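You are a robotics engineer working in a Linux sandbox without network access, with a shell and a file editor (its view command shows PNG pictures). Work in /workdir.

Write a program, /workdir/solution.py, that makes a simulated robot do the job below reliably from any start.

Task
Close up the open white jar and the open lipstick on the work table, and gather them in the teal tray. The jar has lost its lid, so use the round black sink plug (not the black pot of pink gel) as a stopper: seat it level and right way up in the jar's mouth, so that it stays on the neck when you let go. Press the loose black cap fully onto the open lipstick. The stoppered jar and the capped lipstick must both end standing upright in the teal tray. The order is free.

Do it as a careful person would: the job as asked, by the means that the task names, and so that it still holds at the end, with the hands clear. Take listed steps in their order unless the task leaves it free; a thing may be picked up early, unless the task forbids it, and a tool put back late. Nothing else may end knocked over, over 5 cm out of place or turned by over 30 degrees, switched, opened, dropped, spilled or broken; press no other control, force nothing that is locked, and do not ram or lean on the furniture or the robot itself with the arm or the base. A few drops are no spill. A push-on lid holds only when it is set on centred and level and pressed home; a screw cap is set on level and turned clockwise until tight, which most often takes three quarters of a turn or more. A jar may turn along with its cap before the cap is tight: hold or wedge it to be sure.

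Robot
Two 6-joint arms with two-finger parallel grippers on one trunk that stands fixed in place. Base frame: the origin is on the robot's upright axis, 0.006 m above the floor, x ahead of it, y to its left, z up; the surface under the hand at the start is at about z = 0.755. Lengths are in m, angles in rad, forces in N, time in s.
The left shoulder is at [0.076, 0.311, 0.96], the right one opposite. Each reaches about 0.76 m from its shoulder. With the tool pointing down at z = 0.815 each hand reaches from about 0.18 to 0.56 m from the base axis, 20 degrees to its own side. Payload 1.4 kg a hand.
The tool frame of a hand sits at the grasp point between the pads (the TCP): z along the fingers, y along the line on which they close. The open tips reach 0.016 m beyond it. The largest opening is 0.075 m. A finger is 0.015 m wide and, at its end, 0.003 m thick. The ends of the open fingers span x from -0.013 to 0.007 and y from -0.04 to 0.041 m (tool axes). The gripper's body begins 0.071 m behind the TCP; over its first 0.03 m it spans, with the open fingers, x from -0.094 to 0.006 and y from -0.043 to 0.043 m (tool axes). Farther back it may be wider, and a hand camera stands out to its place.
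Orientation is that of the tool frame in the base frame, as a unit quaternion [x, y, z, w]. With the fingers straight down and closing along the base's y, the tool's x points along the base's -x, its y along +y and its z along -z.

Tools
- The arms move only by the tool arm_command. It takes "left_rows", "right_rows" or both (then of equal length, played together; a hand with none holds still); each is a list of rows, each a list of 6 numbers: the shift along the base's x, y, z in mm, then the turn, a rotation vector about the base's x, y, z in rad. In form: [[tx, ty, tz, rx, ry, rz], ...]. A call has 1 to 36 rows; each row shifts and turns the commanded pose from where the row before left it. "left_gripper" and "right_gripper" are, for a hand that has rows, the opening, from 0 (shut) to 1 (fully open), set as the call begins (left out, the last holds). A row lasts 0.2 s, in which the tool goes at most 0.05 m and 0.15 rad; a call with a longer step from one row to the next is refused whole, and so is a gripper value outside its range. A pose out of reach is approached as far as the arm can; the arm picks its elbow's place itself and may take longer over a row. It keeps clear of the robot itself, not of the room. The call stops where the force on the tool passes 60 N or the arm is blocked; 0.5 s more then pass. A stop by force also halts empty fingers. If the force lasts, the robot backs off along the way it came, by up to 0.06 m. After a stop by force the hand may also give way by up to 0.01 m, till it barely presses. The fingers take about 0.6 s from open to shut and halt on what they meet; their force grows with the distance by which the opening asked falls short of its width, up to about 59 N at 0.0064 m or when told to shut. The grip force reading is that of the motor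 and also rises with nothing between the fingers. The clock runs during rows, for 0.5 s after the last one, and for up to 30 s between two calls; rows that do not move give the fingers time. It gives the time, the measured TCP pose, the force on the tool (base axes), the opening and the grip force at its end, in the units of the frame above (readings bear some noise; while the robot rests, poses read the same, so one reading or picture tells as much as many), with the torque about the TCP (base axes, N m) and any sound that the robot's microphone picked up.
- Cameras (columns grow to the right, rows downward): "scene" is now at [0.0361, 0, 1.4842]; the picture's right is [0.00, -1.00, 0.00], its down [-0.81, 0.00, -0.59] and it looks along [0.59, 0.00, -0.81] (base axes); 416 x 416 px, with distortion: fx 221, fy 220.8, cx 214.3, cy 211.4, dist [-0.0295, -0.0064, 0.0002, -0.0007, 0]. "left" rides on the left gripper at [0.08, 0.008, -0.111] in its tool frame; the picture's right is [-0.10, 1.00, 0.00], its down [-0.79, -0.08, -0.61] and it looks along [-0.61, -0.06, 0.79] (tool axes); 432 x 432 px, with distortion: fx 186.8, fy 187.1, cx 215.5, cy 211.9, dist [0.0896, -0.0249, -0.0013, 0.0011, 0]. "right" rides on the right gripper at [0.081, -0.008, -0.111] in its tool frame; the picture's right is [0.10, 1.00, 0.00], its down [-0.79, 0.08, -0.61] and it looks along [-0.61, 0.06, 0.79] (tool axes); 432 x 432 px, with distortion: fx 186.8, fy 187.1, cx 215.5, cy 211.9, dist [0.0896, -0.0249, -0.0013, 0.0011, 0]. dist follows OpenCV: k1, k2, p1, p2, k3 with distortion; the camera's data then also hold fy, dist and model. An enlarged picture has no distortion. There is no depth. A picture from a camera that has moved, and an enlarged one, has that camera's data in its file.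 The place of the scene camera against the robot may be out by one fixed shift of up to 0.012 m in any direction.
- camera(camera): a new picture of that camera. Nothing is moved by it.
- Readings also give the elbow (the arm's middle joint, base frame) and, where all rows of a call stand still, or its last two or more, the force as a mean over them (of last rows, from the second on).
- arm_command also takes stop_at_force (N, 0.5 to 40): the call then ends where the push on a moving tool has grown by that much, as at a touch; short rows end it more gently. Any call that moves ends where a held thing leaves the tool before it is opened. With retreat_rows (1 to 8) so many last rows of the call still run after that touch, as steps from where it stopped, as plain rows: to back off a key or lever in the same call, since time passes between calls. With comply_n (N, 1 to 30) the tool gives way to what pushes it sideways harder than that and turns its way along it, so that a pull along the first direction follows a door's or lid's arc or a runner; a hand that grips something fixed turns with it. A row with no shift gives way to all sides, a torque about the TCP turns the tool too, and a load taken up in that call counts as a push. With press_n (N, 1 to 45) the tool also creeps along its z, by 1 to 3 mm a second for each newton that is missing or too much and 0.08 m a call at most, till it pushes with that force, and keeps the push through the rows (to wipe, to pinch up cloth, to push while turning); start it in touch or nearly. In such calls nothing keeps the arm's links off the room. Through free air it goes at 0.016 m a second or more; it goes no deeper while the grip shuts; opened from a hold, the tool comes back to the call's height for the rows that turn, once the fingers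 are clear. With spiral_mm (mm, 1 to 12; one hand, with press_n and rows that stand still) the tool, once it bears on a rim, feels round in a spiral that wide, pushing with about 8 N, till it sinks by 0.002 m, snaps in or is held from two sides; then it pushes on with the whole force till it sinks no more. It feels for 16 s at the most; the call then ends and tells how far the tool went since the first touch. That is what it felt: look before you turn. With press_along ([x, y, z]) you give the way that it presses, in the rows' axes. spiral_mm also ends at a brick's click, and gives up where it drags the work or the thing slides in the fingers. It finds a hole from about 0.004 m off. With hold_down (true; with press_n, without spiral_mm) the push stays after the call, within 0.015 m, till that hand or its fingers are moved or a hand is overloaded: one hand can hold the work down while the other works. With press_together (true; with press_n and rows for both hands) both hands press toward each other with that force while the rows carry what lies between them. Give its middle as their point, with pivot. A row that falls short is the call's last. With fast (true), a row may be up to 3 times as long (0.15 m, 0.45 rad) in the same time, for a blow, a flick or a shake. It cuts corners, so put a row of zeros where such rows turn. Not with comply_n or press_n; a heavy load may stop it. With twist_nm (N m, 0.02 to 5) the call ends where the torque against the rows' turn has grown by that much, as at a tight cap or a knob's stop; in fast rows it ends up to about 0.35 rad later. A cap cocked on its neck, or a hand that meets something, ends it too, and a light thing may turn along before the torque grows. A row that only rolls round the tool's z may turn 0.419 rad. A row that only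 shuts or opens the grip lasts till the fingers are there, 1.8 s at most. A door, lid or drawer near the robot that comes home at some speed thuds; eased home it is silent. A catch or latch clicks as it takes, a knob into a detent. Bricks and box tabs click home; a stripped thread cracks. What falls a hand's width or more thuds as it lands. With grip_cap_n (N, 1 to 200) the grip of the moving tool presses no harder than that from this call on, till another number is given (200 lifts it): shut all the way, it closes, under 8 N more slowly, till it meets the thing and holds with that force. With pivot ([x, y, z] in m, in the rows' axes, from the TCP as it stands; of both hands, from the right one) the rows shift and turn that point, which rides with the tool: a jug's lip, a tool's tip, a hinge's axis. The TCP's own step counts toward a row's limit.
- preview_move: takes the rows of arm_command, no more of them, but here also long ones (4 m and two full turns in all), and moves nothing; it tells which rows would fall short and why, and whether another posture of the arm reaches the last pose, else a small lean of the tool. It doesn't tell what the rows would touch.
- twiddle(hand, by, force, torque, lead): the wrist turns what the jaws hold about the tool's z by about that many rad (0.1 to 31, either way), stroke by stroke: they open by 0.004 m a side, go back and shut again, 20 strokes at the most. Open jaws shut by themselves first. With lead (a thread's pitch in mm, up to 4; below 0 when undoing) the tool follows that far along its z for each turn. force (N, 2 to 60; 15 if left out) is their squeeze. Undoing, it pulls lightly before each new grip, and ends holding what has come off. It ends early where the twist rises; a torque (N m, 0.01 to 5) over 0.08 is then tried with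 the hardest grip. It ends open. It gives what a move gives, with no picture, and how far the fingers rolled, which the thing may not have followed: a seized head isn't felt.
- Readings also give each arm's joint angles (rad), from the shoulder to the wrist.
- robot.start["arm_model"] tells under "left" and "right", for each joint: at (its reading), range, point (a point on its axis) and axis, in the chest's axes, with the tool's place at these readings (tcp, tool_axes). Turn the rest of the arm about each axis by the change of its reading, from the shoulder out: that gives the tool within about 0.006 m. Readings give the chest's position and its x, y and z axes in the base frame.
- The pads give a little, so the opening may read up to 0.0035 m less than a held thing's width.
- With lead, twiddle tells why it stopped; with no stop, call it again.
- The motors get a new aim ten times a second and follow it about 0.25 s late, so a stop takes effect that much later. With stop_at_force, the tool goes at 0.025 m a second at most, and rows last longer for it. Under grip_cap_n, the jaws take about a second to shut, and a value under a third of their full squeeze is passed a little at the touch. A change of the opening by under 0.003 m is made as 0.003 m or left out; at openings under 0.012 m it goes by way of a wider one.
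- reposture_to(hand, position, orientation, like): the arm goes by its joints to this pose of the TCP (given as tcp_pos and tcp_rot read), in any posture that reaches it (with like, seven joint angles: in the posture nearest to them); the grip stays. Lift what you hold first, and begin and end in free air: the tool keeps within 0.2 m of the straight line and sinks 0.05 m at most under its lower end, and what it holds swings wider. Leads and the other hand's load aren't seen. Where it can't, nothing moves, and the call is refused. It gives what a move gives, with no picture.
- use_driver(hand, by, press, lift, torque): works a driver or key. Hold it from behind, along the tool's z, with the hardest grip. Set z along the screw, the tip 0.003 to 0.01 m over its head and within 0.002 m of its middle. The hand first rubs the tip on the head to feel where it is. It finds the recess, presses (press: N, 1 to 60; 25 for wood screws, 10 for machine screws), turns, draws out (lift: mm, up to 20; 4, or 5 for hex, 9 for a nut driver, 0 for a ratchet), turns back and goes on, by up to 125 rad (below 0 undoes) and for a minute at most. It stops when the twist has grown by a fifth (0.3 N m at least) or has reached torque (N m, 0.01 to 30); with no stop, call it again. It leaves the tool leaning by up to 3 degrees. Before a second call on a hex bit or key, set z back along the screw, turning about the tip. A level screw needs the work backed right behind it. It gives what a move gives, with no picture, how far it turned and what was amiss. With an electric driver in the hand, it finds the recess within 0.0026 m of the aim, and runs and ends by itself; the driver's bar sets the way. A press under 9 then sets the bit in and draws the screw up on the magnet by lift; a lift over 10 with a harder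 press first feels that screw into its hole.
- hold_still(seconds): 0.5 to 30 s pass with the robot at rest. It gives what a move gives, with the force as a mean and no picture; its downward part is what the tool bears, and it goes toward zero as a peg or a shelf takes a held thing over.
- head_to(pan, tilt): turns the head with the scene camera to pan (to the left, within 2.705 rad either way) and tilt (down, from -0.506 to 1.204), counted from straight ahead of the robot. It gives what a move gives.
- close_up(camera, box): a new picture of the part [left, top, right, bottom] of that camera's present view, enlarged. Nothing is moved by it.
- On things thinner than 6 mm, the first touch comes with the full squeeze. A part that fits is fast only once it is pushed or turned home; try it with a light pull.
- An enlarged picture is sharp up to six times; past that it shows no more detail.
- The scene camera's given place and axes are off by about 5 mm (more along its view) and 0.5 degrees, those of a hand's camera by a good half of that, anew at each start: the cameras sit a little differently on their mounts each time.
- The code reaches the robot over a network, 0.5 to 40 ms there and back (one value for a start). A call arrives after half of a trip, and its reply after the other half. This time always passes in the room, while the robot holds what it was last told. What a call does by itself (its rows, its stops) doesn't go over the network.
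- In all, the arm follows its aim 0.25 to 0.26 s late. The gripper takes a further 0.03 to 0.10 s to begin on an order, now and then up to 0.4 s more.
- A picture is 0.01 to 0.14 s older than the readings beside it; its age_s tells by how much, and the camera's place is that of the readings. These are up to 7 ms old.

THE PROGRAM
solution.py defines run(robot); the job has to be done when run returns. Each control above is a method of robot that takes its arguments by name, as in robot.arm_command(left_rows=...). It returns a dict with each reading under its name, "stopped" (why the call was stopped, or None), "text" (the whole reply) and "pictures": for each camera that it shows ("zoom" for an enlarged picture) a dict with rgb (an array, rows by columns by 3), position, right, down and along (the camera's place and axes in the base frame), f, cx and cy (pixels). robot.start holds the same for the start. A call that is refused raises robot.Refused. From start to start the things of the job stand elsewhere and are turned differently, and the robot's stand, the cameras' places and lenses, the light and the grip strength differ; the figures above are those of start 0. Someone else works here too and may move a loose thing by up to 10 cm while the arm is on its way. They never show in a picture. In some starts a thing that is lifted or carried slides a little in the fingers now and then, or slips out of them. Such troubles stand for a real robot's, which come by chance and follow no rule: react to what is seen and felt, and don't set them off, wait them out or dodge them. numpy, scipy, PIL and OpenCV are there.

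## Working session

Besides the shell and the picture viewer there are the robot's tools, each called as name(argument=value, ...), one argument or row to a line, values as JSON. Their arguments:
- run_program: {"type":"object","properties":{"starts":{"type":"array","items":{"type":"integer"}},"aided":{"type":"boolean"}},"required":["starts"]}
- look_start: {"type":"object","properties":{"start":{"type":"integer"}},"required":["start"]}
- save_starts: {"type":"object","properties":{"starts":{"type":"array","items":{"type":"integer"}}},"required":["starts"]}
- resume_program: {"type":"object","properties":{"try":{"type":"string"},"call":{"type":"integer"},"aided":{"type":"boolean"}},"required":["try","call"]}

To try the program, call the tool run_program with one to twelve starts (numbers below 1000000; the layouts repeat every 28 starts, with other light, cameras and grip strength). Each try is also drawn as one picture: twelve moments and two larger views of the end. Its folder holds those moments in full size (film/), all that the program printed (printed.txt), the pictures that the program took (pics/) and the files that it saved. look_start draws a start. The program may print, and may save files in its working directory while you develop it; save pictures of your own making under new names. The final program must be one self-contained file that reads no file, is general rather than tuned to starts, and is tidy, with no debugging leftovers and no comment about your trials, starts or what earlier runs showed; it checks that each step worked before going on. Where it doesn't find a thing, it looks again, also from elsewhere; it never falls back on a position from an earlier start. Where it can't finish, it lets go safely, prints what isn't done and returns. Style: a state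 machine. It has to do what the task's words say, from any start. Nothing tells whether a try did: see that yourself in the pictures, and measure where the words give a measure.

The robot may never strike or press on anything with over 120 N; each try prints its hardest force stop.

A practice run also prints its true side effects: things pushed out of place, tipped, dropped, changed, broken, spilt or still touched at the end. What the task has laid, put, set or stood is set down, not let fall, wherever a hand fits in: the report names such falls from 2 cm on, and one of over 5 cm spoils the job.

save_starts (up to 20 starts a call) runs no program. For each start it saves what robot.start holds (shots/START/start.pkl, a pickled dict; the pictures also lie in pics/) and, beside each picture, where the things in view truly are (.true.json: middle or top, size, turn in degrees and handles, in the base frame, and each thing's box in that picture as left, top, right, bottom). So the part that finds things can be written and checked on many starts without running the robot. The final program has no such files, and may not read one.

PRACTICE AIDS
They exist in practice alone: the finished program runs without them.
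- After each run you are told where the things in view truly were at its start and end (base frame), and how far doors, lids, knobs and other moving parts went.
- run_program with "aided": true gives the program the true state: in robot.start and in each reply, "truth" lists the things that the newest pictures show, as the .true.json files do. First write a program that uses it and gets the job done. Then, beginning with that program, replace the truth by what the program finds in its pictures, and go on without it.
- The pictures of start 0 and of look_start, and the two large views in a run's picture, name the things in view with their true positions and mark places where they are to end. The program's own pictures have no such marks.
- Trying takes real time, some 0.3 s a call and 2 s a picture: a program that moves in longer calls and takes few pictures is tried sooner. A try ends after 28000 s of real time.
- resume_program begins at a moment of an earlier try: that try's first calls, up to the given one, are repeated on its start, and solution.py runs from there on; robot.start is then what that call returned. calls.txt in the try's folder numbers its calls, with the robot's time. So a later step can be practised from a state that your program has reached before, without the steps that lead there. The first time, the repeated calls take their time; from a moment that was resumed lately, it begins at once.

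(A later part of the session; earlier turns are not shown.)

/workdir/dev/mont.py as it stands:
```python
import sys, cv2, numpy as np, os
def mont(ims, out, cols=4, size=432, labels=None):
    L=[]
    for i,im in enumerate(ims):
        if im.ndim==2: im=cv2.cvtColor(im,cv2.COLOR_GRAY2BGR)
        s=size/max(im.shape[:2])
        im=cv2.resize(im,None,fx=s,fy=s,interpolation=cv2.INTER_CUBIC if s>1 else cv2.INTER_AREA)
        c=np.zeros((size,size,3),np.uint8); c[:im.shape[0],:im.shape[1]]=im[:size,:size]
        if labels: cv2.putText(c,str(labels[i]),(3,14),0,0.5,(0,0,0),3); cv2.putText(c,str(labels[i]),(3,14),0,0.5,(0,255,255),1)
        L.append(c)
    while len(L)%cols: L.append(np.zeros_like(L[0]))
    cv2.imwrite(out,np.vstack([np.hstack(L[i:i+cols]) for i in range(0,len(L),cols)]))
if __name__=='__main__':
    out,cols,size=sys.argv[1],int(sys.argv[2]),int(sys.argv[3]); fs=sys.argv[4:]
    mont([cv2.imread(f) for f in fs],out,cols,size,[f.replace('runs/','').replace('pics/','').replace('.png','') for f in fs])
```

View /workdir/v/a.png

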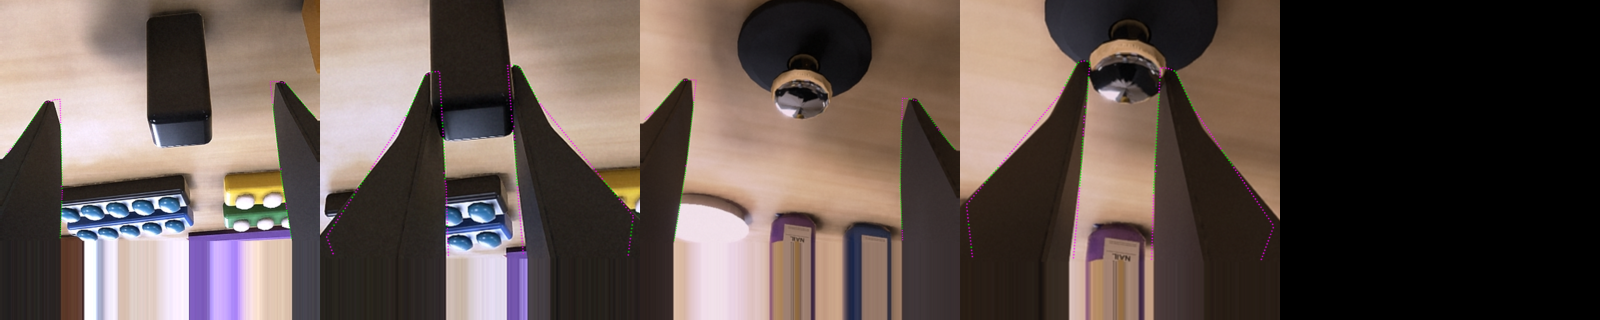

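```bash
cd /workdir && ls dev runs && cat dev/p1_base.py dev/p2_shapes.py
```

```text
dev:
common.py
dims.py
dims2.py
dims3.py
ds.py
e1.py
e2.py
e3.py
e4.py
e5.py
e6.py
e7.py
mont.py
p1_base.py
p2_shapes.py
p3_vision.py
plot.py

runs:
003_start1
004_start1
005_start0
006_start0
007_start0
008_start2
009_start1
009_start11
009_start12
009_start17
009_start2
009_start21
009_start27
009_start3
009_start4
009_start5
009_start7
009_start8
"""Cap the lipstick, stopper the white jar with the sink plug, and stand both in the teal tray.

Things are found by sliding colour templates of their shapes over enlarged pictures, and are
measured by fitting the shapes' outlines to the edges there. The arms are soft and their readings
are off, so every fine move is made relative to what the hand's own camera sees. The job itself is
a state machine (class Job) that looks at the table again after every step.
"""
import itertools

import cv2
import numpy as np
from scipy.spatial.transform import Rotation

MM = 0.001
DEG = np.pi / 180
UP = np.array([0.0, 0.0, 1.0])


# ------------------------------------------------------------------------------------ geometry

def turn(vector):
    """Rotation matrix of a rotation vector."""
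    return cv2.Rodrigues(np.asarray(vector, float))[0]


def turn_vector(matrix):
    return Rotation.from_matrix(matrix).as_rotvec()


def norm(vector):
    return float(np.linalg.norm(vector))


def wrap(angle, period=2 * np.pi):
    return (angle + period / 2) % period - period / 2


def swing(source, target):
    """The shortest rotation that takes one unit vector to another."""
    axis = np.cross(source, target)
    return turn(axis / max(norm(axis), 1e-9) * np.arctan2(norm(axis), np.dot(source, target)))


class Pose:
    """A position p and an orientation R."""

    def __init__(self, p=(0, 0, 0), R=None):
        self.p = np.array(p, float)
        self.R = np.eye(3) if R is None else R

    def __matmul__(self, other):
        return Pose(self.p + self.R @ other.p, self.R @ other.R)

    def apply(self, points):
        return np.asarray(points) @ self.R.T + self.p

    def inverse(self):
        return Pose(-self.p @ self.R, self.R.T)

    def shifted(self, shift):
        return Pose(self.p + shift, self.R)

    def raised(self, height):
        return self.shifted(UP * height)

    def at_height(self, z):
        return self.raised(z - self.p[2])

    def stepped(self, step):
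        """This pose after a shift (step[:3]) and a turn about its own origin (step[3:])."""
        return Pose(self.p + step[:3], turn(step[3:]) @ self.R)

    def step_to(self, other):
        return np.r_[other.p - self.p, turn_vector(other.R @ self.R.T)]

    def levelled(self):
        return Pose(self.p, swing(self.R[:, 2], UP) @ self.R)

    @property
    def tilt(self):
        return float(np.arccos(np.clip(self.R[2, 2], -1, 1)))

    @property
    def yaw(self):
        level = self.levelled().R
        return float(np.arctan2(level[1, 0], level[0, 0]))


# -------------------------------------------------------------------------------------- shapes

def lathed(*profile, sides=48):
    """Points of a round solid, from (radius, height) pairs in mm."""
    a = np.linspace(0, 2 * np.pi, sides, endpoint=False)
    return np.vstack([np.c_[r * np.cos(a), r * np.sin(a), np.full_like(a, z)] for r, z in profile]) * MM


def boxed(length, width, corner, *profile):
    """Points of a box with round corners, from (inset, height) pairs in mm."""
    a = np.concatenate([np.linspace(0, np.pi / 2, 7) + k * np.pi / 2 for k in range(4)])
    centres = np.repeat([[1, 1], [-1, 1], [-1, -1], [1, -1]], 7, axis=0) * [length / 2 - corner, width / 2 - corner]
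    return np.vstack([np.c_[centres + (corner - inset) * np.c_[np.cos(a), np.sin(a)], np.full_like(a, z)]
                      for inset, z in profile]) * MM


def rounded_block(width, low, high, radius):
    a = np.linspace(0, np.pi / 2, 5)
    insets, rises = radius * (1 - np.sin(a)), radius * (1 - np.cos(a))
    return boxed(width, width, radius, *zip(insets, low + rises), *zip(insets, high - rises))


class Shape:
    """Convex coloured parts stacked along z, with the origin in the middle of the foot."""

    def __init__(self, name, parts, marks, period=None):
        self.name = name
        self.parts = parts          # (colour, points)
        self.marks = marks          # the colours by which it is found
        self.period = period        # the turn after which it looks the same; None if round
        self.points = np.vstack([points for _, points in parts])
        self.height = self.points[:, 2].max()
        self.radius = np.linalg.norm(self.points[:, :2], axis=1).max()
        self.middle = UP * self.height / 2


CAP = Shape("lipstick cap", [("black", rounded_block(19.6, 0, 44, 2.7))], ["black"], 90 * DEG)
LIPSTICK = Shape("lipstick", [("gold", rounded_block(19, 0, 29.8, 2.75)),
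                              ("gold", lathed((7, 29.8), (7, 46.2), sides=12)),
                              ("red", lathed((5.4, 46.2), (5.4, 59.8), (1.8, 66.3), sides=12))],
                 ["gold", "red"], 90 * DEG)
PLUG = Shape("plug", [("black", lathed((23.9, 0), (23.9, 4.2), (19, 7))),
                      ("chrome", lathed((4.8, 7), (4.8, 17))),
                      ("chrome", lathed((5, 17), (10, 19), (10, 22.2), (6.6, 26.3), (1, 27)))], ["black"])
JAR = Shape("jar", [("white", lathed((21.9, 0), (28.1, 5.7), (28.1, 42.6), (21.9, 60))),
                    ("navy", lathed((23.1, 57.6), (24.8, 58.3), (25.5, 60), (24.8, 61.7))),
                    ("white", lathed((22.55, 61), (22.55, 80.4))),
                    ("hollow", lathed((20, 80.4)))], ["navy", "hollow"])
TRAY = Shape("tray", [("teal", boxed(149.8, 109.9, 6, (0.85, 0), (0, 18), (1, 19.9)))], ["teal"], 180 * DEG)
```

```bash
cd /workdir && cat dev/p3_vision.py
```

```text
# -------------------------------------------------------------------------------------- vision

def tones(rgb):
    """Logarithms of brightness, of red over green and of green over blue."""
    log = np.log(np.asarray(rgb, np.float32) + 10)
    return np.stack([log.max(axis=-1), log[..., 0] - log[..., 1], log[..., 1] - log[..., 2]], axis=-1)


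def ramp(x, zero, one):
    return np.clip((x - zero) / (one - zero), 0, 1)


# How much a pixel looks like each colour, from its tones relative to those of the table.
COLOURS = {
    "black": lambda v, r, y: ramp(v, -0.55, -0.95) * ramp(r, 0.5, 0.25) * ramp(r, -0.7, -0.5) * ramp(y, 0.6, 0.3),
    "gold": lambda v, r, y: ramp(y, 0.2, 0.55) * ramp(r, 0.7, 0.45) * ramp(r, -0.25, -0.1),
    "red": lambda v, r, y: ramp(r, 0.4, 0.7) * ramp(y, 0.3, 0.0),
    "navy": lambda v, r, y: ramp(r + y, -0.45, -0.8) * ramp(y - r, 0.3, 0.1) * ramp(v, -0.1, -0.4),
    "teal": lambda v, r, y: ramp(r, -0.35, -0.6) * ramp(y - r, -0.1, 0.1) * ramp(y, 0.2, 0.0),
    "hollow": lambda v, r, y: ramp(v, -0.15, -0.55) * ramp(r + y, 0.1, -0.1) * ramp(r + y, -1.0, -0.75),
}


def table_tone(rgb, expected=None):
    """The tones of the wooden table top in a picture."""
    t = tones(rgb[::4, ::4]).reshape(-1, 3)
    if expected is None:
        wood = (t[:, 1] + t[:, 2] > 0.1) & (t[:, 1] < 0.55) & (t[:, 1] > -0.15) & (t[:, 2] < 0.7)
        wood &= t[:, 0] > np.percentile(t[:, 0], 90) - 0.45
    else:
        wood = (np.abs(t[:, 1:] - expected[1:]).max(axis=1) < 0.15) & (t[:, 0] > expected[0] - 0.9)
    if wood.mean() < 0.04:
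        return np.median(t, axis=0) if expected is None else expected
    return np.median(t[wood], axis=0)


def slack(across=0.0, height=0.0, tilt=0.0, yaw=0.0):
    """How far a pose may be off, from mm and degrees."""
    return np.maximum(np.r_[across * MM, across * MM, height * MM, tilt * DEG, tilt * DEG, yaw * DEG], 1e-6)


class Body:
    """A shape at a pose, and how well the pictures bear that out."""

    def __init__(self, shape, pose, doubt=None):
        self.shape, self.pose = shape, pose
        self.doubt = doubt          # None: only hides other things, and is not fitted
        self.match = 0.0            # agreement of the colours, 0 to 1
        self.support = 0.0          # share of the outline that lies on edges

    @property
    def middle(self):
        return self.pose.apply(self.shape.middle)


class View:
    """An undistorted picture. The camera sits at `mount` on whatever has the pose `pose`."""

    def __init__(self, picture, pose, mount, doubt, table=None):
        self.rgb = np.asarray(picture["rgb"], np.float32)
        self.f, self.centre = picture["f"], np.array([picture["cx"], picture["cy"]])
        self.size = self.rgb.shape[0]
        self.pose, self.mount, self.doubt = pose, mount, doubt
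        self.table = table_tone(self.rgb, table)
        self._tones = tones(cv2.GaussianBlur(self.rgb, (0, 0), 0.6)) - self.table
        self._maps = {}

    @property
    def camera(self):
        return self.pose @ self.mount

    def project(self, points):
        local = self.camera.inverse().apply(points)
        return local[..., :2] / np.maximum(local[..., 2:], 0.01) * self.f + self.centre

    def ray(self, pixel):
        return self.camera.R @ np.r_[(pixel - self.centre) / self.f, 1]

    def on_level(self, pixel, z):
        ray, origin = self.ray(pixel), self.camera.p
        return origin + ray * (z - origin[2]) / min(ray[2], -0.05)

    def scale(self, point):
        """Pixels per metre at a point."""
        return self.f / max(self.camera.inverse().apply(point)[2], 0.01)

    def colour(self, name):
        if name not in self._maps:
            self._maps[name] = COLOURS[name](*np.moveaxis(self._tones, -1, 0)).astype(np.float32)
        return self._maps[name]


def layers(view, bodies):
    """(body, colour, outline in space, outline in the picture) of all parts, back to front."""
    result = []
    for body in bodies:
        eye = body.pose.inverse().apply(view.camera.p)[2]
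        for colour, points in sorted(body.shape.parts, key=lambda part: -abs(part[1][:, 2].mean() - eye)):
            points = body.pose.apply(points)
            pixels = view.project(points)
            hull = cv2.convexHull(pixels.astype(np.float32), returnPoints=False)[:, 0]
            result.append((body, colour, points[hull], pixels[hull]))
    return result


def paint(parts, size, origin=0, zoom=1.0):
    """A picture of which part is in front at each pixel; len(parts) where there is none."""
    image = np.full((size[1], size[0]), len(parts), np.uint8)
    for index, (_, _, _, pixels) in enumerate(parts):
        cv2.fillConvexPoly(image, np.round(((pixels + 0.5) * zoom - 0.5 - origin) * 16).astype(np.int32), index, shift=4)
    return image


def slide(view, body, reach, scene=None):
    """Slide a body's colour template up to `reach` pixels; return the best match and its shift."""
    parts = layers(view, scene or [body])
    own = np.vstack([pixels for owner, _, _, pixels in parts if owner is body])
    zoom = 1 / max(1, round(view.scale(body.middle) * MM))
    band = max(2, round(3 * MM * view.scale(body.middle) * zoom))
    low = np.floor(own.min(axis=0) * zoom).astype(int) - band - 1
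    size = np.ceil(own.max(axis=0) * zoom).astype(int) + band + 2 - low
    reach = int(reach * zoom) + 1
    if size.max() > 3 * view.size:
        return 0.0, np.zeros(2)
    labels = paint(parts, size, low, zoom)
    first = [owner for owner, *_ in parts].index(body)
    window = np.float32([[1, 0, reach - low[0]], [0, 1, reach - low[1]]])
    disc = cv2.getStructuringElement(cv2.MORPH_ELLIPSE, (2 * band + 1, 2 * band + 1))
    score = 1.0
    for mark in body.shape.marks:
        inside = np.float32([owner is body and colour == mark for owner, colour, *_ in parts] + [0])[labels]
        telling = np.float32([colour not in (mark, "chrome") and (owner is body or index < first)
                              for index, (owner, colour, *_) in enumerate(parts)] + [1])[labels]
        around = cv2.dilate(inside, disc) * telling
        if inside.sum() < 8 or around.sum() < 8:
            continue
        seen = cv2.resize(view.colour(mark), None, fx=zoom, fy=zoom, interpolation=cv2.INTER_AREA)
        seen = cv2.warpAffine(seen, window, tuple(int(n) for n in size + 2 * reach), flags=cv2.INTER_NEAREST,
                              borderValue=0.4)
        contrast = cv2.matchTemplate(seen, inside / inside.sum() - around / around.sum(), cv2.TM_CCORR)
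        score = score * np.maximum(contrast, 1e-4) ** (1 / len(body.shape.marks))
    if np.isscalar(score):
        return 0.0, np.zeros(2)
    _, best, _, place = cv2.minMaxLoc(score)
    return best, (np.array(place) - reach) / zoom


class Edges:
    """Points on a body's visible outline in one view, and the edges that lie across each."""

    STEP = 0.5      # pixels between samples across the outline
    KEEP = 4        # edges kept for each point

    def __init__(self, view, body, parts, labels, reach):
        self.view, self.body = view, body
        colours = np.array([colour for _, colour, *_ in parts] + ["none"])
        spacing = np.clip(view.scale(body.middle) * 0.8 * MM, 1.5, 5.0)
        rows = [self._trace(index, part, colours, labels, spacing, reach)
                for index, part in enumerate(parts) if part[0] is body]
        points, self.pixels, self.normals, self.offsets, self.strengths = (np.concatenate(x) for x in zip(*rows))
        self.local = body.pose.inverse().apply(points)

    def _trace(self, index, part, colours, labels, spacing, reach):
        _, colour, corners, outline = part
        sides = np.roll(outline, -1, axis=0) - outline
        lengths = np.linalg.norm(sides, axis=1) + 1e-9
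        ends = np.cumsum(lengths)
        at = np.arange(spacing / 2, ends[-1], spacing)
        side = np.searchsorted(ends, at)
        share = 1 - (ends[side] - at) / lengths[side]
        points = corners[side] + (np.roll(corners, -1, axis=0) - corners)[side] * share[:, None]
        normals = sides[side, ::-1] * [1, -1] / lengths[side, None]
        pixels = self.view.project(points)

        def label(distance):
            x, y = np.clip(np.round(pixels + normals * distance).astype(int), 0, self.view.size - 1).T
            return labels[y, x]

        outer = label(2.0)
        keep = (label(-1.0) == index) & (colours[outer] != colour) & ((outer < index) | (colours[outer] == "none"))
        if colour == "red":         # the sleeve mirrors the bullet
            keep &= colours[outer] != "gold"
        keep &= ((pixels > 3) & (pixels < self.view.size - 4)).all(axis=1)
        return (points[keep], pixels[keep], normals[keep], *self._search(colour, pixels[keep], normals[keep], reach))

    def _search(self, colour, pixels, normals, reach):
        if not len(pixels):
            return np.zeros((2, 0, self.KEEP))
        along = np.arange(-reach - 3, reach + 3.01, self.STEP)
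        line = pixels[:, None] + normals[:, None] * along[None, :, None]
        beside = (normals[:, ::-1] * [1, -1])[:, None]
        profile = np.mean([cv2.remap(self.view.rgb, (line + beside * k).astype(np.float32), None, cv2.INTER_LINEAR,
                                     borderMode=cv2.BORDER_REPLICATE) for k in (-1, 0, 1)], axis=0)
        profile = cv2.GaussianBlur(profile, (5, 1), 0.9)
        change = np.linalg.norm(np.gradient(profile, self.STEP, axis=1), axis=2)
        before, here, after = change[:, 3:-5], change[:, 4:-4], change[:, 5:-3]
        sharpness = here - 0.5 * np.minimum(change[:, :-8], change[:, 8:])
        strength = ramp(sharpness / (profile[:, 4:-4].max(axis=2) + 20), 0.02, 0.2) * ((here >= before) & (here > after))
        if colour in COLOURS:
            like = COLOURS[colour](*np.moveaxis(tones(profile) - self.view.table, -1, 0))
            if colour in ("black", "navy", "hollow"):
                light = np.log(profile.sum(axis=2) + 30)
                strength *= ramp(light[:, 5:-3] - light[:, 3:-5], -0.03, 0.03)
            strength *= (0.15 + 0.85 * like[:, :-8]) * (1 - (0.3 if colour == "black" else 0.85) * like[:, 8:])
        offset = along[4:-4] + self.STEP * np.clip((before - after) / (2 * np.minimum(before - 2 * here + after, -1e-6)),
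                                                   -0.5, 0.5)
        best = np.argsort(-strength, axis=1)[:, :self.KEEP]
        return np.take_along_axis(offset, best, 1), np.take_along_axis(strength, best, 1)

    def misses(self, width):
        """For each point: pixels to its likeliest edge, and how far that edge is trusted."""
        moved = ((self.view.project(self.body.pose.apply(self.local)) - self.pixels) * self.normals).sum(axis=1)
        gaps = self.offsets - moved[:, None]
        likelihood = self.strengths * np.exp(-0.5 * (gaps / width) ** 2)
        rows, best = np.arange(len(gaps)), likelihood.argmax(axis=1)
        return gaps[rows, best], likelihood[rows, best] / (likelihood[rows, best] + 0.15)

    def slopes(self):
        """How each point moves across the outline with a step of the body, and with one of the view."""
        camera, points = self.view.camera, self.body.pose.apply(self.local)
        local = camera.inverse().apply(points)
        depth = local[:, 2:]
        pull = np.c_[self.normals, -(self.normals * local[:, :2]).sum(axis=1, keepdims=True) / depth]
        pull = pull * self.view.f / depth @ camera.R.T
        return (np.c_[pull, np.cross(points - self.body.pose.p, pull)],
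                -np.c_[pull, np.cross(points - self.view.pose.p, pull)])

    @property
    def support(self):
        gaps, trust = self.misses(1.5)
        limit = max(1.0, 0.3 * MM * self.view.scale(self.body.middle))
        return float(np.mean((np.abs(gaps) < limit) & (trust > 0.15))) if len(gaps) >= 12 else 0.0


def fit(views, bodies, reach=2.5 * MM):
    """Adjust bodies (listed back to front) and views, each within its doubt, until outlines lie on edges.

    Returns the final Edges by (view, body)."""
    fitted = [body for body in bodies if body.doubt is not None]
    nodes = fitted + views
    priors = [node.pose for node in nodes]
    stiffness = np.concatenate([node.doubt for node in nodes]) ** -2.0
    slot = {node: np.arange(6 * i, 6 * i + 6) for i, node in enumerate(nodes)}
    for share in (1.0, 0.6, 0.3, 0.12, 0.05):
        traced, widths = {}, {}
        for view in views:
            parts = layers(view, bodies)
            labels = paint(parts, (view.size, view.size))
            for body in fitted:
                widths[view, body] = max(0.7, 0.7 * share * reach * view.scale(body.middle))
                traced[view, body] = Edges(view, body, parts, labels, int(2.5 * widths[view, body]) + 2)
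        for _ in range(4):
            normal = np.diag(stiffness)
            pull = stiffness * np.concatenate([node.pose.step_to(prior) for node, prior in zip(nodes, priors)])
            for (view, body), edges in traced.items():
                gaps, trust = edges.misses(widths[view, body])
                slopes, slots = np.hstack(edges.slopes()), np.r_[slot[body], slot[view]]
                weighted = slopes.T * trust / (1.5 * widths[view, body]) ** 2
                normal[np.ix_(slots, slots)] += weighted @ slopes
                pull[slots] += weighted @ gaps
            step = np.linalg.solve(normal, pull)
            for node in nodes:
                node.pose = node.pose.stepped(step[slot[node]])
    for body in fitted:
        body.support = traced[views[0], body].support
        body.match = slide(views[0], body, 0, bodies)[0]
    return traced


def standing_poses(shape):
    turns = [0] if shape.period is None else np.arange(0, shape.period, 15 * DEG)
    return [Pose(R=turn(UP * yaw)) for yaw in turns]


def sweep(view, shape, poses, level, cells=3):
    """Search a whole view for a shape that rests at this level in one of these poses; best first."""
    found = []
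    for cell in itertools.product(range(cells), repeat=2):
        pixel = (np.array(cell) + 0.5) * view.size / cells
        trials = []
        for pose in poses:
            body = Body(shape, pose.raised(level))
            body.pose = body.pose.shifted(view.on_level(pixel, body.middle[2]) - body.middle)
            body.match, shift = slide(view, body, view.size / cells / 2)
            body.pose = body.pose.shifted(view.on_level(pixel + shift, body.middle[2]) - body.middle)
            trials.append(body)
        found.append(max(trials, key=lambda body: body.match))
    return sorted(found, key=lambda body: -body.match)
```

```bash
cd /workdir && cat dev/common.py dev/ds.py dev/e7.py
```

```text
import numpy as np, cv2, pickle, time
from scipy.spatial.transform import Rotation as Rot
np.set_printoptions(precision=4, suppress=True, linewidth=200)
DOWN = np.diag([-1., 1., -1.])
def project(p, X):
    X = np.atleast_2d(X) - p['position']
    x = X @ p['right'] / (X @ p['along']); y = X @ p['down'] / (X @ p['along'])
    if p.get('dist') is not None:
        k1, k2, p1, p2, k3 = p['dist']; r2 = x*x+y*y
        g = 1+k1*r2+k2*r2*r2+k3*r2**3
        x, y = x*g+2*p1*x*y+p2*(r2+2*x*x), y*g+p1*(r2+2*y*y)+2*p2*x*y
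    return np.c_[p['f']*x+p['cx'], p.get('fy', p['f'])*y+p['cy']]
class B:
    def __init__(s, robot):
        s.r = robot; s.last = robot.start; s.log = []
        s.cmd = {h: s.pose(h) for h in ('left', 'right')}
    def pose(s, h):
        return np.array(s.last[h+'_tcp_pos']), Rot.from_quat(s.last[h+'_tcp_rot']).as_matrix()
    def go(s, goals, step=0.04, **kw):
        n = 1; d = {}
        for h, (p, R) in goals.items():
            p0, R0 = s.cmd[h]
            dp = np.array(p)-p0; dr = Rot.from_matrix(R@R0.T).as_rotvec()
            n = max(n, int(np.ceil(np.linalg.norm(dp)/step)), int(np.ceil(np.linalg.norm(dr)/0.13)))
            d[h] = dp, dr
        rows = {h+'_rows': [list(map(float, np.r_[dp*1000/n, dr/n]))]*n for h, (dp, dr) in d.items()}
        s.last = s.r.arm_command(**rows, **kw)
        for h, (p, R) in goals.items():
            s.cmd[h] = np.array(p, float), R
            q, Q = s.pose(h)
            print('go', h, np.array(p), 'err mm', (q-p)*1000, 'deg', np.degrees(Rot.from_matrix(Q@R.T).as_rotvec()), s.last['stopped'], s.last[h+'_contact_force'], s.last[h+'_gripper_width'])
        return s.last
    def zoom(s, cam, pic, X, half, tag):
        u, v = project(pic, X)[0]
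        H, W = pic['rgb'].shape[:2]
        u = min(max(u, half), W-half); v = min(max(v, half), H-half)
        r = s.r.close_up(camera=cam, box=[int(u-half), int(v-half), int(u+half), int(v+half)])
        s.log.append((tag, r))
        return r
def Rz(a): return Rot.from_euler('z', a, degrees=True).as_matrix()
def Ry(a): return Rot.from_euler('y', a, degrees=True).as_matrix()
def Rx(a): return Rot.from_euler('x', a, degrees=True).as_matrix()
IDX = [0, 1, 3, 4, 5, 6]
class Kin:
    def __init__(s, start, h):
        m = start['arm_model'][h]
        s.at = np.array(m['at'])[IDX]; s.range = np.array(m['range'])[IDX]
        c = np.array([0, 0, 0.96])
        s.point = np.array(m['point'])[IDX]+c
        a = np.array(m['axis'])[IDX]; s.axis = a/np.linalg.norm(a, axis=1)[:, None]
        s.tcp = np.array(m['tcp'])+c
        s.R0 = Rot.from_matrix(np.array(m['tool_axes']).T).as_matrix()
    def fk(s, q, jac=False):
        R = np.eye(3); t = np.zeros(3); A = []; P = []
        for j in range(6):
            A.append(R@s.axis[j]); P.append(R@s.point[j]+t)
            Q = cv2.Rodrigues(s.axis[j]*(q[j]-s.at[j]))[0]
            t = t+R@(s.point[j]-Q@s.point[j]); R = R@Q
        p = R@s.tcp+t
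        if jac:
            A = np.array(A)
            return p, R@s.R0, np.vstack([np.cross(A, p-np.array(P)).T, A.T])
        return p, R@s.R0
    def ik(s, p, R, q):
        q = np.array(q, float)
        for i in range(60):
            p1, R1, J = s.fk(q, True)
            e = np.r_[p-p1, Rot.from_matrix(R@R1.T).as_rotvec()]
            if np.abs(e).max() < 1e-7: break
            dq = np.linalg.solve(J.T@J+1e-6*np.eye(6), J.T@e)
            q += dq*min(1, 0.3/np.abs(dq).max())
        return q, np.abs(e).max()
def joints(r, h): return np.array(r[h+'_joint angles'])[IDX]
def strip(r): return {k: v for k, v in r.items() if k not in ('text',)}
import sys,glob,pickle,time
sys.path.insert(0,'/workdir/dev')
from mont import mont
for f in sorted(glob.glob('/workdir/dev/p[0-9]_*.py')): exec(compile(open(f).read(),f,'exec'))
np.set_printoptions(precision=2,suppress=True,linewidth=200)
SH={'lipstick':LIPSTICK,'lipstick cap':CAP,'plug':PLUG,'nail remover jar':JAR,'sorting tray':TRAY}
def campose(p): return Pose(p['position'],Rotation.from_matrix(np.c_[p['right'],p['down'],p['along']]).as_matrix())
def tpose(t): return Pose([*t['centre'][:2],t['foot_top_z'][0]],turn(UP*t['yaw']*DEG))
def overlay(view,traced,crop=True,k=2):
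    im=cv2.resize(view.rgb.astype(np.uint8)[...,::-1].copy(),None,fx=k,fy=k,interpolation=cv2.INTER_CUBIC); P=[]
    for (v,b),e in traced.items():
        if v is not view or not len(e.local): continue
        g,t=e.misses(1.5); px=(view.project(b.pose.apply(e.local))+0.5)*k-0.5; P.append(px)
        for p,gg,tt in zip(px,g,t): cv2.circle(im,tuple(np.round(p*8).astype(int)),8,(0,255,0) if abs(gg)<1 and tt>.15 else (255,0,255),-1,cv2.LINE_AA,3)
    if crop and P:
        P=np.vstack(P); c=(P.min(0)+P.max(0))/2; h=np.ptp(P,axis=0).max()/2+15
        im=cv2.getRectSubPix(im,(int(2*h),int(2*h)),tuple(np.round(c)))
    return im
STARTS=(1,2,3,4,5,7,8,11,12,17,21,27)
def load(s): return pickle.load(open(f'/workdir/runs/009_start{s}/log.pkl','rb'))
def handfit(s,n,shape=None):
    T,L=load(s); tab=table_tone([r for t,r in L if t=='survey'][1]['pictures']['zoom']['rgb'])
    r=[r for t,r in L if t=='hand '+n]
    if not r: return None
    r=r[0]; h=r['hand']; pic=r['pictures']['zoom']; tcp=Pose(r['state'][h+'_tcp_pos'],Rotation.from_quat(r['state'][h+'_tcp_rot']).as_matrix())
    v=View(pic,tcp,tcp.inverse()@campose(pic),slack(0,0,4,0),tab)
    b=Body(shape or SH[n],tpose(T[n]),slack(10,10,0,10))
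    m,sh=slide(v,b,150); z=v.camera.inverse().apply(b.middle)[2]
    b.pose=b.pose.shifted(v.camera.p+v.ray(v.project(b.middle)+sh)*z-b.middle)
    tr=fit([v],[b]); return v,b,tr,tcp,T[n],m
def run(robot):
    b = B(robot); K = {h: Kin(robot.start, h) for h in ('left', 'right')}
    PARK = {'left': ([0.22, 0.47, 1.0], DOWN), 'right': ([0.22, -0.47, 1.0], DOWN)}
    mount = {}
    for h in K:
        p, R = b.pose(h); c = robot.start['pictures'][h]
        mount[h] = R.T@(c['position']-p), R.T@np.c_[c['right'], c['down'], c['along']]
    def cam(h):
        p, R = b.pose(h); c = dict(robot.start['pictures'][h]); A = R@mount[h][1]
        c.update(position=p+R@mount[h][0], right=A[:, 0], down=A[:, 1], along=A[:, 2]); return c
    b.go(PARK)
    robot.head_to(pan=0.0, tilt=1.05)
    r = robot.camera(camera='scene'); pic = r['pictures']['scene']; b.log.append(('full', r))
    T = {t['name']: t for t in robot.start['truth']+r['truth']}
    for y in (0.22, 0, -0.22):
        r = b.zoom('scene', pic, [0.41, y, 0.77], 58, 'survey')
        T.update({t['name']: t for t in r['truth']})
    for n in ('lipstick', 'lipstick cap', 'plug', 'nail remover jar', 'sorting tray'):
        if n in T: b.zoom('scene', pic, T[n]['centre'], 34, 'scene '+n)
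    state = {}
    for h, ns in (('left', ('lipstick', 'lipstick cap', 'sorting tray')), ('right', ('plug', 'nail remover jar'))):
        for n in ns:
            if n not in T: continue
            c = np.array(T[n]['centre']); top = T[n]['foot_top_z'][1]
            az = np.degrees(np.arctan2(c[1]-K[h].point[0][1], c[0]-0.06))
            if n.startswith('lip'): az += (T[n]['yaw']-az+45) % 90-45
            p = np.array([c[0], c[1], top+(0.045 if 'tray' not in n else 0.11)]); hi = np.array([c[0], c[1], 0.905])
            for pitch in (25, 30, 35, 40, 45):
                R = Rz(az)@Ry(-pitch)@DOWN
                q, e = K[h].ik(hi, R, [0, 0.4, 1.6, 0.7, 1.57, 0])
                if e < 1e-4 and q[2] > 0.7: break
            b.go({h: (hi, R)}); b.go({h: (p, R)})
            r = b.zoom(h, cam(h), c, {'sorting tray': 120, 'nail remover jar': 65}.get(n, 50), 'hand '+n)
            r['state'] = strip(b.last); r['hand'] = h
            T.update({t['name']: t for t in r['truth']})
        b.go({h: PARK[h]})
    pickle.dump((T, [(t, strip(r)) for t, r in b.log]), open('log.pkl', 'wb'))
```

```bash
cd /workdir && cat dev/e4.py dev/e5.py dev/e6.py; ls runs/005_start0/pics runs/006_start0/pics runs/007_start0/pics; cat dev/mont.py
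```

```text
def run(robot):
    b = B(robot); K = Kin(robot.start, 'left')
    T = {t['name']: t for t in robot.start['truth']}
    C = {n: np.array(T[n]['centre']) for n in ('lipstick', 'lipstick cap', 'plug', 'nail remover jar')}
    robot.head_to(pan=0.0, tilt=1.05)
    R = Rz(20)@Ry(-45)@DOWN
    RL = Rz(-5)@Ry(-25)@DOWN
    c = C['lipstick cap']
    b.go({'left': (c+[0, 0, 0.1], RL), 'right': ([0.42, -0.107, 0.92], R)})
    b.go({'left': (c+[0, 0, 0.008], RL), 'right': ([0.42, -0.107, 0.80], R)}, step=0.01)
    pr = robot.camera(camera='right')['pictures']['right']
    b.zoom('right', pr, C['nail remover jar'], 45, 'jar')
    r = b.go({'left': b.cmd['left']}, left_gripper=0)
    log = []
    p0 = b.cmd['left'][0].copy()
    for dz in list(range(0, 31, 3))+list(range(27, -7, -3)):
        r = b.go({'left': (p0-[0, 0, dz/1000], RL)})
        r = robot.hold_still(seconds=1)
        q = joints(r, 'left'); qc, _ = K.ik(*b.cmd['left'], q)
        tau = K.fk(q, True)[2].T@np.r_[r['left_mean force'], r['left_moment']]
        t = [t for t in r['truth'] if t['name'] == 'lipstick cap']
        print('S', dz, (np.array(r['left_tcp_pos'])-p0)*1000, r['left_mean force'], np.round((q-qc)*1000), np.round(tau, 2), t and (t[0]['centre'], t[0]['tilt']))
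    def show(tag, r):
        print('S', tag, r['time_s'], r['stopped'], (np.array(r['left_tcp_pos'])-p0)*1000, np.degrees(Rot.from_matrix(Rot.from_quat(r['left_tcp_rot']).as_matrix()@RL.T).as_rotvec()).round(1), r['left_contact_force'], r.get('left_mean force'), [(k, v) for k, v in r.items() if k not in b.last and 'mean' not in k])
    show('up', robot.arm_command(left_rows=[[0, 0, 10, 0, 0, 0]]*2))
    show('touch', robot.arm_command(left_rows=[[0, 0, -2, 0, 0, 0]]*30, stop_at_force=10))
    show('zero', robot.arm_command(left_rows=[[0, 0, 0, 0, 0, 0]]*3))
    show('up30', robot.arm_command(left_rows=[[0, 0, 10, 0, 0, 0]]*3))
    show('down', robot.arm_command(left_rows=[[0, 0, -5, 0, 0, 0]]*4))
    show('press', robot.arm_command(left_rows=[[0, 0, 0, 0, 0, 0]]*10, press_n=15, press_along=[0, 0, -1]))
    show('zero', robot.arm_command(left_rows=[[0, 0, 0, 0, 0, 0]]*3))
    show('up30', robot.arm_command(left_rows=[[0, 0, 10, 0, 0, 0]]*3))
    show('up', robot.arm_command(left_rows=[[0, 0, 30, 0, 0, 0]]*5))
    b.go({'right': ([0.35, -0.15, 0.98], R)})
    p = np.array([0.35, 0.06, 1.0]); R = Rz(-60)@Ry(-112)@DOWN
    r = robot.reposture_to(hand='left', position=p.tolist(), orientation=Rot.from_matrix(R).as_quat().tolist())
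    b.go({'right': ([0.35, -0.04, 0.99], Rz(100)@Ry(-50)@DOWN)})
    pl = robot.camera(camera='left')['pictures']['left']; pr = robot.camera(camera='right')['pictures']['right']
    b.zoom('right', pr, b.pose('left')[0]+[0.015, -0.026, 0], 36, 'cap held')
    pickle.dump([(t, strip(r)) for t, r in b.log], open('log.pkl', 'wb'))
def run(robot):
    b = B(robot)
    p = np.array([0.40, 0.06, 1.0]); R = Rz(-60)@Ry(-105)@DOWN
    b.go({'left': ([0.44, 0.15, 1.0], b.cmd['left'][1])})
    b.go({'left': (p, R)})
    b.go({'right': ([0.42, -0.03, 0.985], Rz(85)@Ry(-50)@DOWN)})
    pr = robot.camera(camera='right')['pictures']['right']
    b.zoom('right', pr, b.pose('left')[0]+[0.015, -0.026, 0], 36, 'cap held')
    print([t for t in b.last['truth'] if 'cap' in t['name']])
    pickle.dump([(t, strip(r)) for t, r in b.log], open('log.pkl', 'wb'))
def run(robot):
    b = B(robot); h = 'left'; K = Kin(robot.start, h); log = []
    b.go({'right': ([0.25, -0.45, 1.0], DOWN)})
    p = np.array([0.44, 0.15, 0.93]); R = Rz(-20)@Ry(-25)@DOWN
    b.go({h: (p, R)})
    def do(tag, rows, **kw):
        r = robot.arm_command(left_rows=rows, **kw); log.append((tag, np.sum(rows, 0), strip(r)))
    for k in range(30): do('zero1', [[0]*6])
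    for k in range(20): do('zero8', [[0]*6]*8)
    for k in range(30): do('down.1', [[0, 0, -0.1, 0, 0, 0]])
    for k in range(30): do('down1', [[0, 0, -1, 0, 0, 0]])
    for k in range(15): do('up2', [[0, 0, 0.5, 0, 0, 0]]*4)
    for k in range(20): do('sf', [[0, 0, -1, 0, 0, 0]], stop_at_force=30)
    for k in range(20): do('comply', [[0, 0, -1, 0, 0, 0]], comply_n=30)
    pickle.dump((strip(robot.start), p, log), open('log.pkl', 'wb'))
runs/005_start0/pics:
000_left.json
000_left.png
000_right.json
000_right.png
000_scene.json
000_scene.png
004_left.json
004_left.png
005_right.json
005_right.png
006_zoom.json
006_zoom.png
007_zoom.json
007_zoom.png
008_zoom.json
008_zoom.png
009_zoom.json
009_zoom.png
014_left.json
014_left.png
015_right.json
015_right.png
016_zoom.json
016_zoom.png
017_zoom.json
017_zoom.png
019_zoom.json
019_zoom.png
020_zoom.json
020_zoom.png
024_left.json
024_left.png
025_right.json
025_right.png
026_zoom.json
026_zoom.png
027_zoom.json
027_zoom.png
029_left.json
029_left.png
030_right.json
030_right.png
031_zoom.json
031_zoom.png
032_zoom.json
032_zoom.png

runs/006_start0/pics:
000_left.json
000_left.png
000_right.json
000_right.png
000_scene.json
000_scene.png
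005_right.json
005_right.png
006_zoom.json
006_zoom.png

runs/007_start0/pics:
081_right.json
081_right.png
082_zoom.json
082_zoom.png
import sys, cv2, numpy as np, os
def mont(ims, out, cols=4, size=432, labels=None):
    L=[]
    for i,im in enumerate(ims):
        if im.ndim==2: im=cv2.cvtColor(im,cv2.COLOR_GRAY2BGR)
        s=size/max(im.shape[:2])
        im=cv2.resize(im,None,fx=s,fy=s,interpolation=cv2.INTER_CUBIC if s>1 else cv2.INTER_AREA)
        c=np.zeros((size,size,3),np.uint8); c[:im.shape[0],:im.shape[1]]=im[:size,:size]
        if labels: cv2.putText(c,str(labels[i]),(3,14),0,0.5,(0,0,0),3); cv2.putText(c,str(labels[i]),(3,14),0,0.5,(0,255,255),1)
        L.append(c)
    while len(L)%cols: L.append(np.zeros_like(L[0]))
    cv2.imwrite(out,np.vstack([np.hstack(L[i:i+cols]) for i in range(0,len(L),cols)]))
if __name__=='__main__':
    out,cols,size=sys.argv[1],int(sys.argv[2]),int(sys.argv[3]); fs=sys.argv[4:]
    mont([cv2.imread(f) for f in fs],out,cols,size,[f.replace('runs/','').replace('pics/','').replace('.png','') for f in fs])
```

View /workdir/start0/pics/000_scene.png

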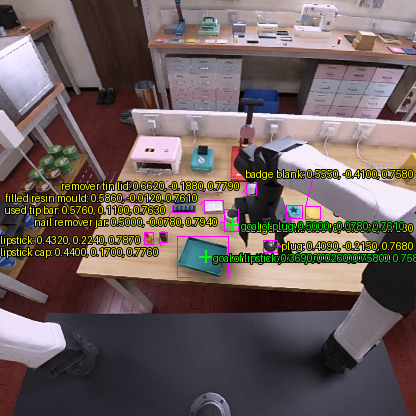

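```bash
cd /workdir && cat dev/e3.py && python3 dev/mont.py /tmp/m.png 4 400 runs/005_start0/pics/0{14_left,16_zoom,17_zoom,19_zoom,20_zoom,24_left,26_zoom,27_zoom,29_left,30_right,31_zoom,32_zoom}.png
```

```text
def run(robot):
    b = B(robot)
    T = {t['name']: t for t in robot.start['truth']}
    C = {n: np.array(T[n]['centre']) for n in ('lipstick', 'lipstick cap', 'plug', 'nail remover jar')}
    robot.head_to(pan=0.0, tilt=1.05)
    R = Ry(-45)@DOWN
    b.go({'left': ([0.375, 0.2, 0.92], R), 'right': ([0.35, -0.22, 0.92], R)})
    b.go({'left': ([0.375, 0.2, 0.785], R), 'right': ([0.35, -0.22, 0.785], R)})
    pl = robot.camera(camera='left')['pictures']['left']; pr = robot.camera(camera='right')['pictures']['right']
    b.zoom('left', pl, C['lipstick'], 40, 'lip'); b.zoom('left', pl, C['lipstick cap'], 36, 'cap')
    b.zoom('right', pr, C['plug'], 36, 'plug'); b.zoom('right', pr, C['nail remover jar'], 36, 'jar')
    b.go({'left': ([0.375, 0.2, 0.88], R), 'right': ([0.35, -0.22, 0.88], R)})
    RL = Rz(-5)@Ry(-20)@DOWN; RR = Ry(-20)@DOWN
    c = C['lipstick cap']; p = C['plug']
    b.go({'left': (c+[0, 0, 0.08], RL), 'right': (p+[0, 0, 0.08], RR)})
    b.go({'left': (c+[0, 0, 0.014], RL), 'right': (p+[0, 0, 0.016], RR)}, step=0.01)
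    pl = robot.camera(camera='left')['pictures']['left']; pr = robot.camera(camera='right')['pictures']['right']
    b.zoom('left', pl, c, 70, 'cap'); b.zoom('right', pr, p, 70, 'plug')
    r = b.go({'left': b.cmd['left'], 'right': b.cmd['right']}, left_gripper=0, right_gripper=0)
    print(r['text'])
    b.zoom('left', pl, c, 70, 'cap'); b.zoom('right', pr, p, 70, 'plug')
    b.go({'left': (c+[0, 0, 0.16], RL), 'right': (p+[0, 0, 0.16], RR)}, step=0.02)
    b.go({'left': ([0.35, 0.04, 0.98], Rz(-70)@Ry(-70)@DOWN), 'right': ([0.35, -0.04, 0.98], Rz(70)@Ry(-20)@DOWN)})
    pl = robot.camera(camera='left')['pictures']['left']; pr = robot.camera(camera='right')['pictures']['right']
    b.zoom('left', pl, b.pose('right')[0]-[0, 0, 0.015], 36, 'plug held'); b.zoom('right', pr, b.pose('left')[0]+[0, -0.015, -0.015], 36, 'cap held')
    b.go({'right': ([0.35, -0.04, 0.93], Rz(70)@Ry(-20)@DOWN)})
    pl = robot.camera(camera='left')['pictures']['left']; pr = robot.camera(camera='right')['pictures']['right']
    b.zoom('left', pl, b.pose('right')[0]-[0, 0, 0.015], 36, 'plug held'); b.zoom('right', pr, b.pose('left')[0]+[0, -0.015, -0.015], 36, 'cap held')
    print([t for t in b.last['truth'] if t['name'] in C])
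    pickle.dump([(t, strip(r)) for t, r in b.log], open('log.pkl', 'wb'))
```

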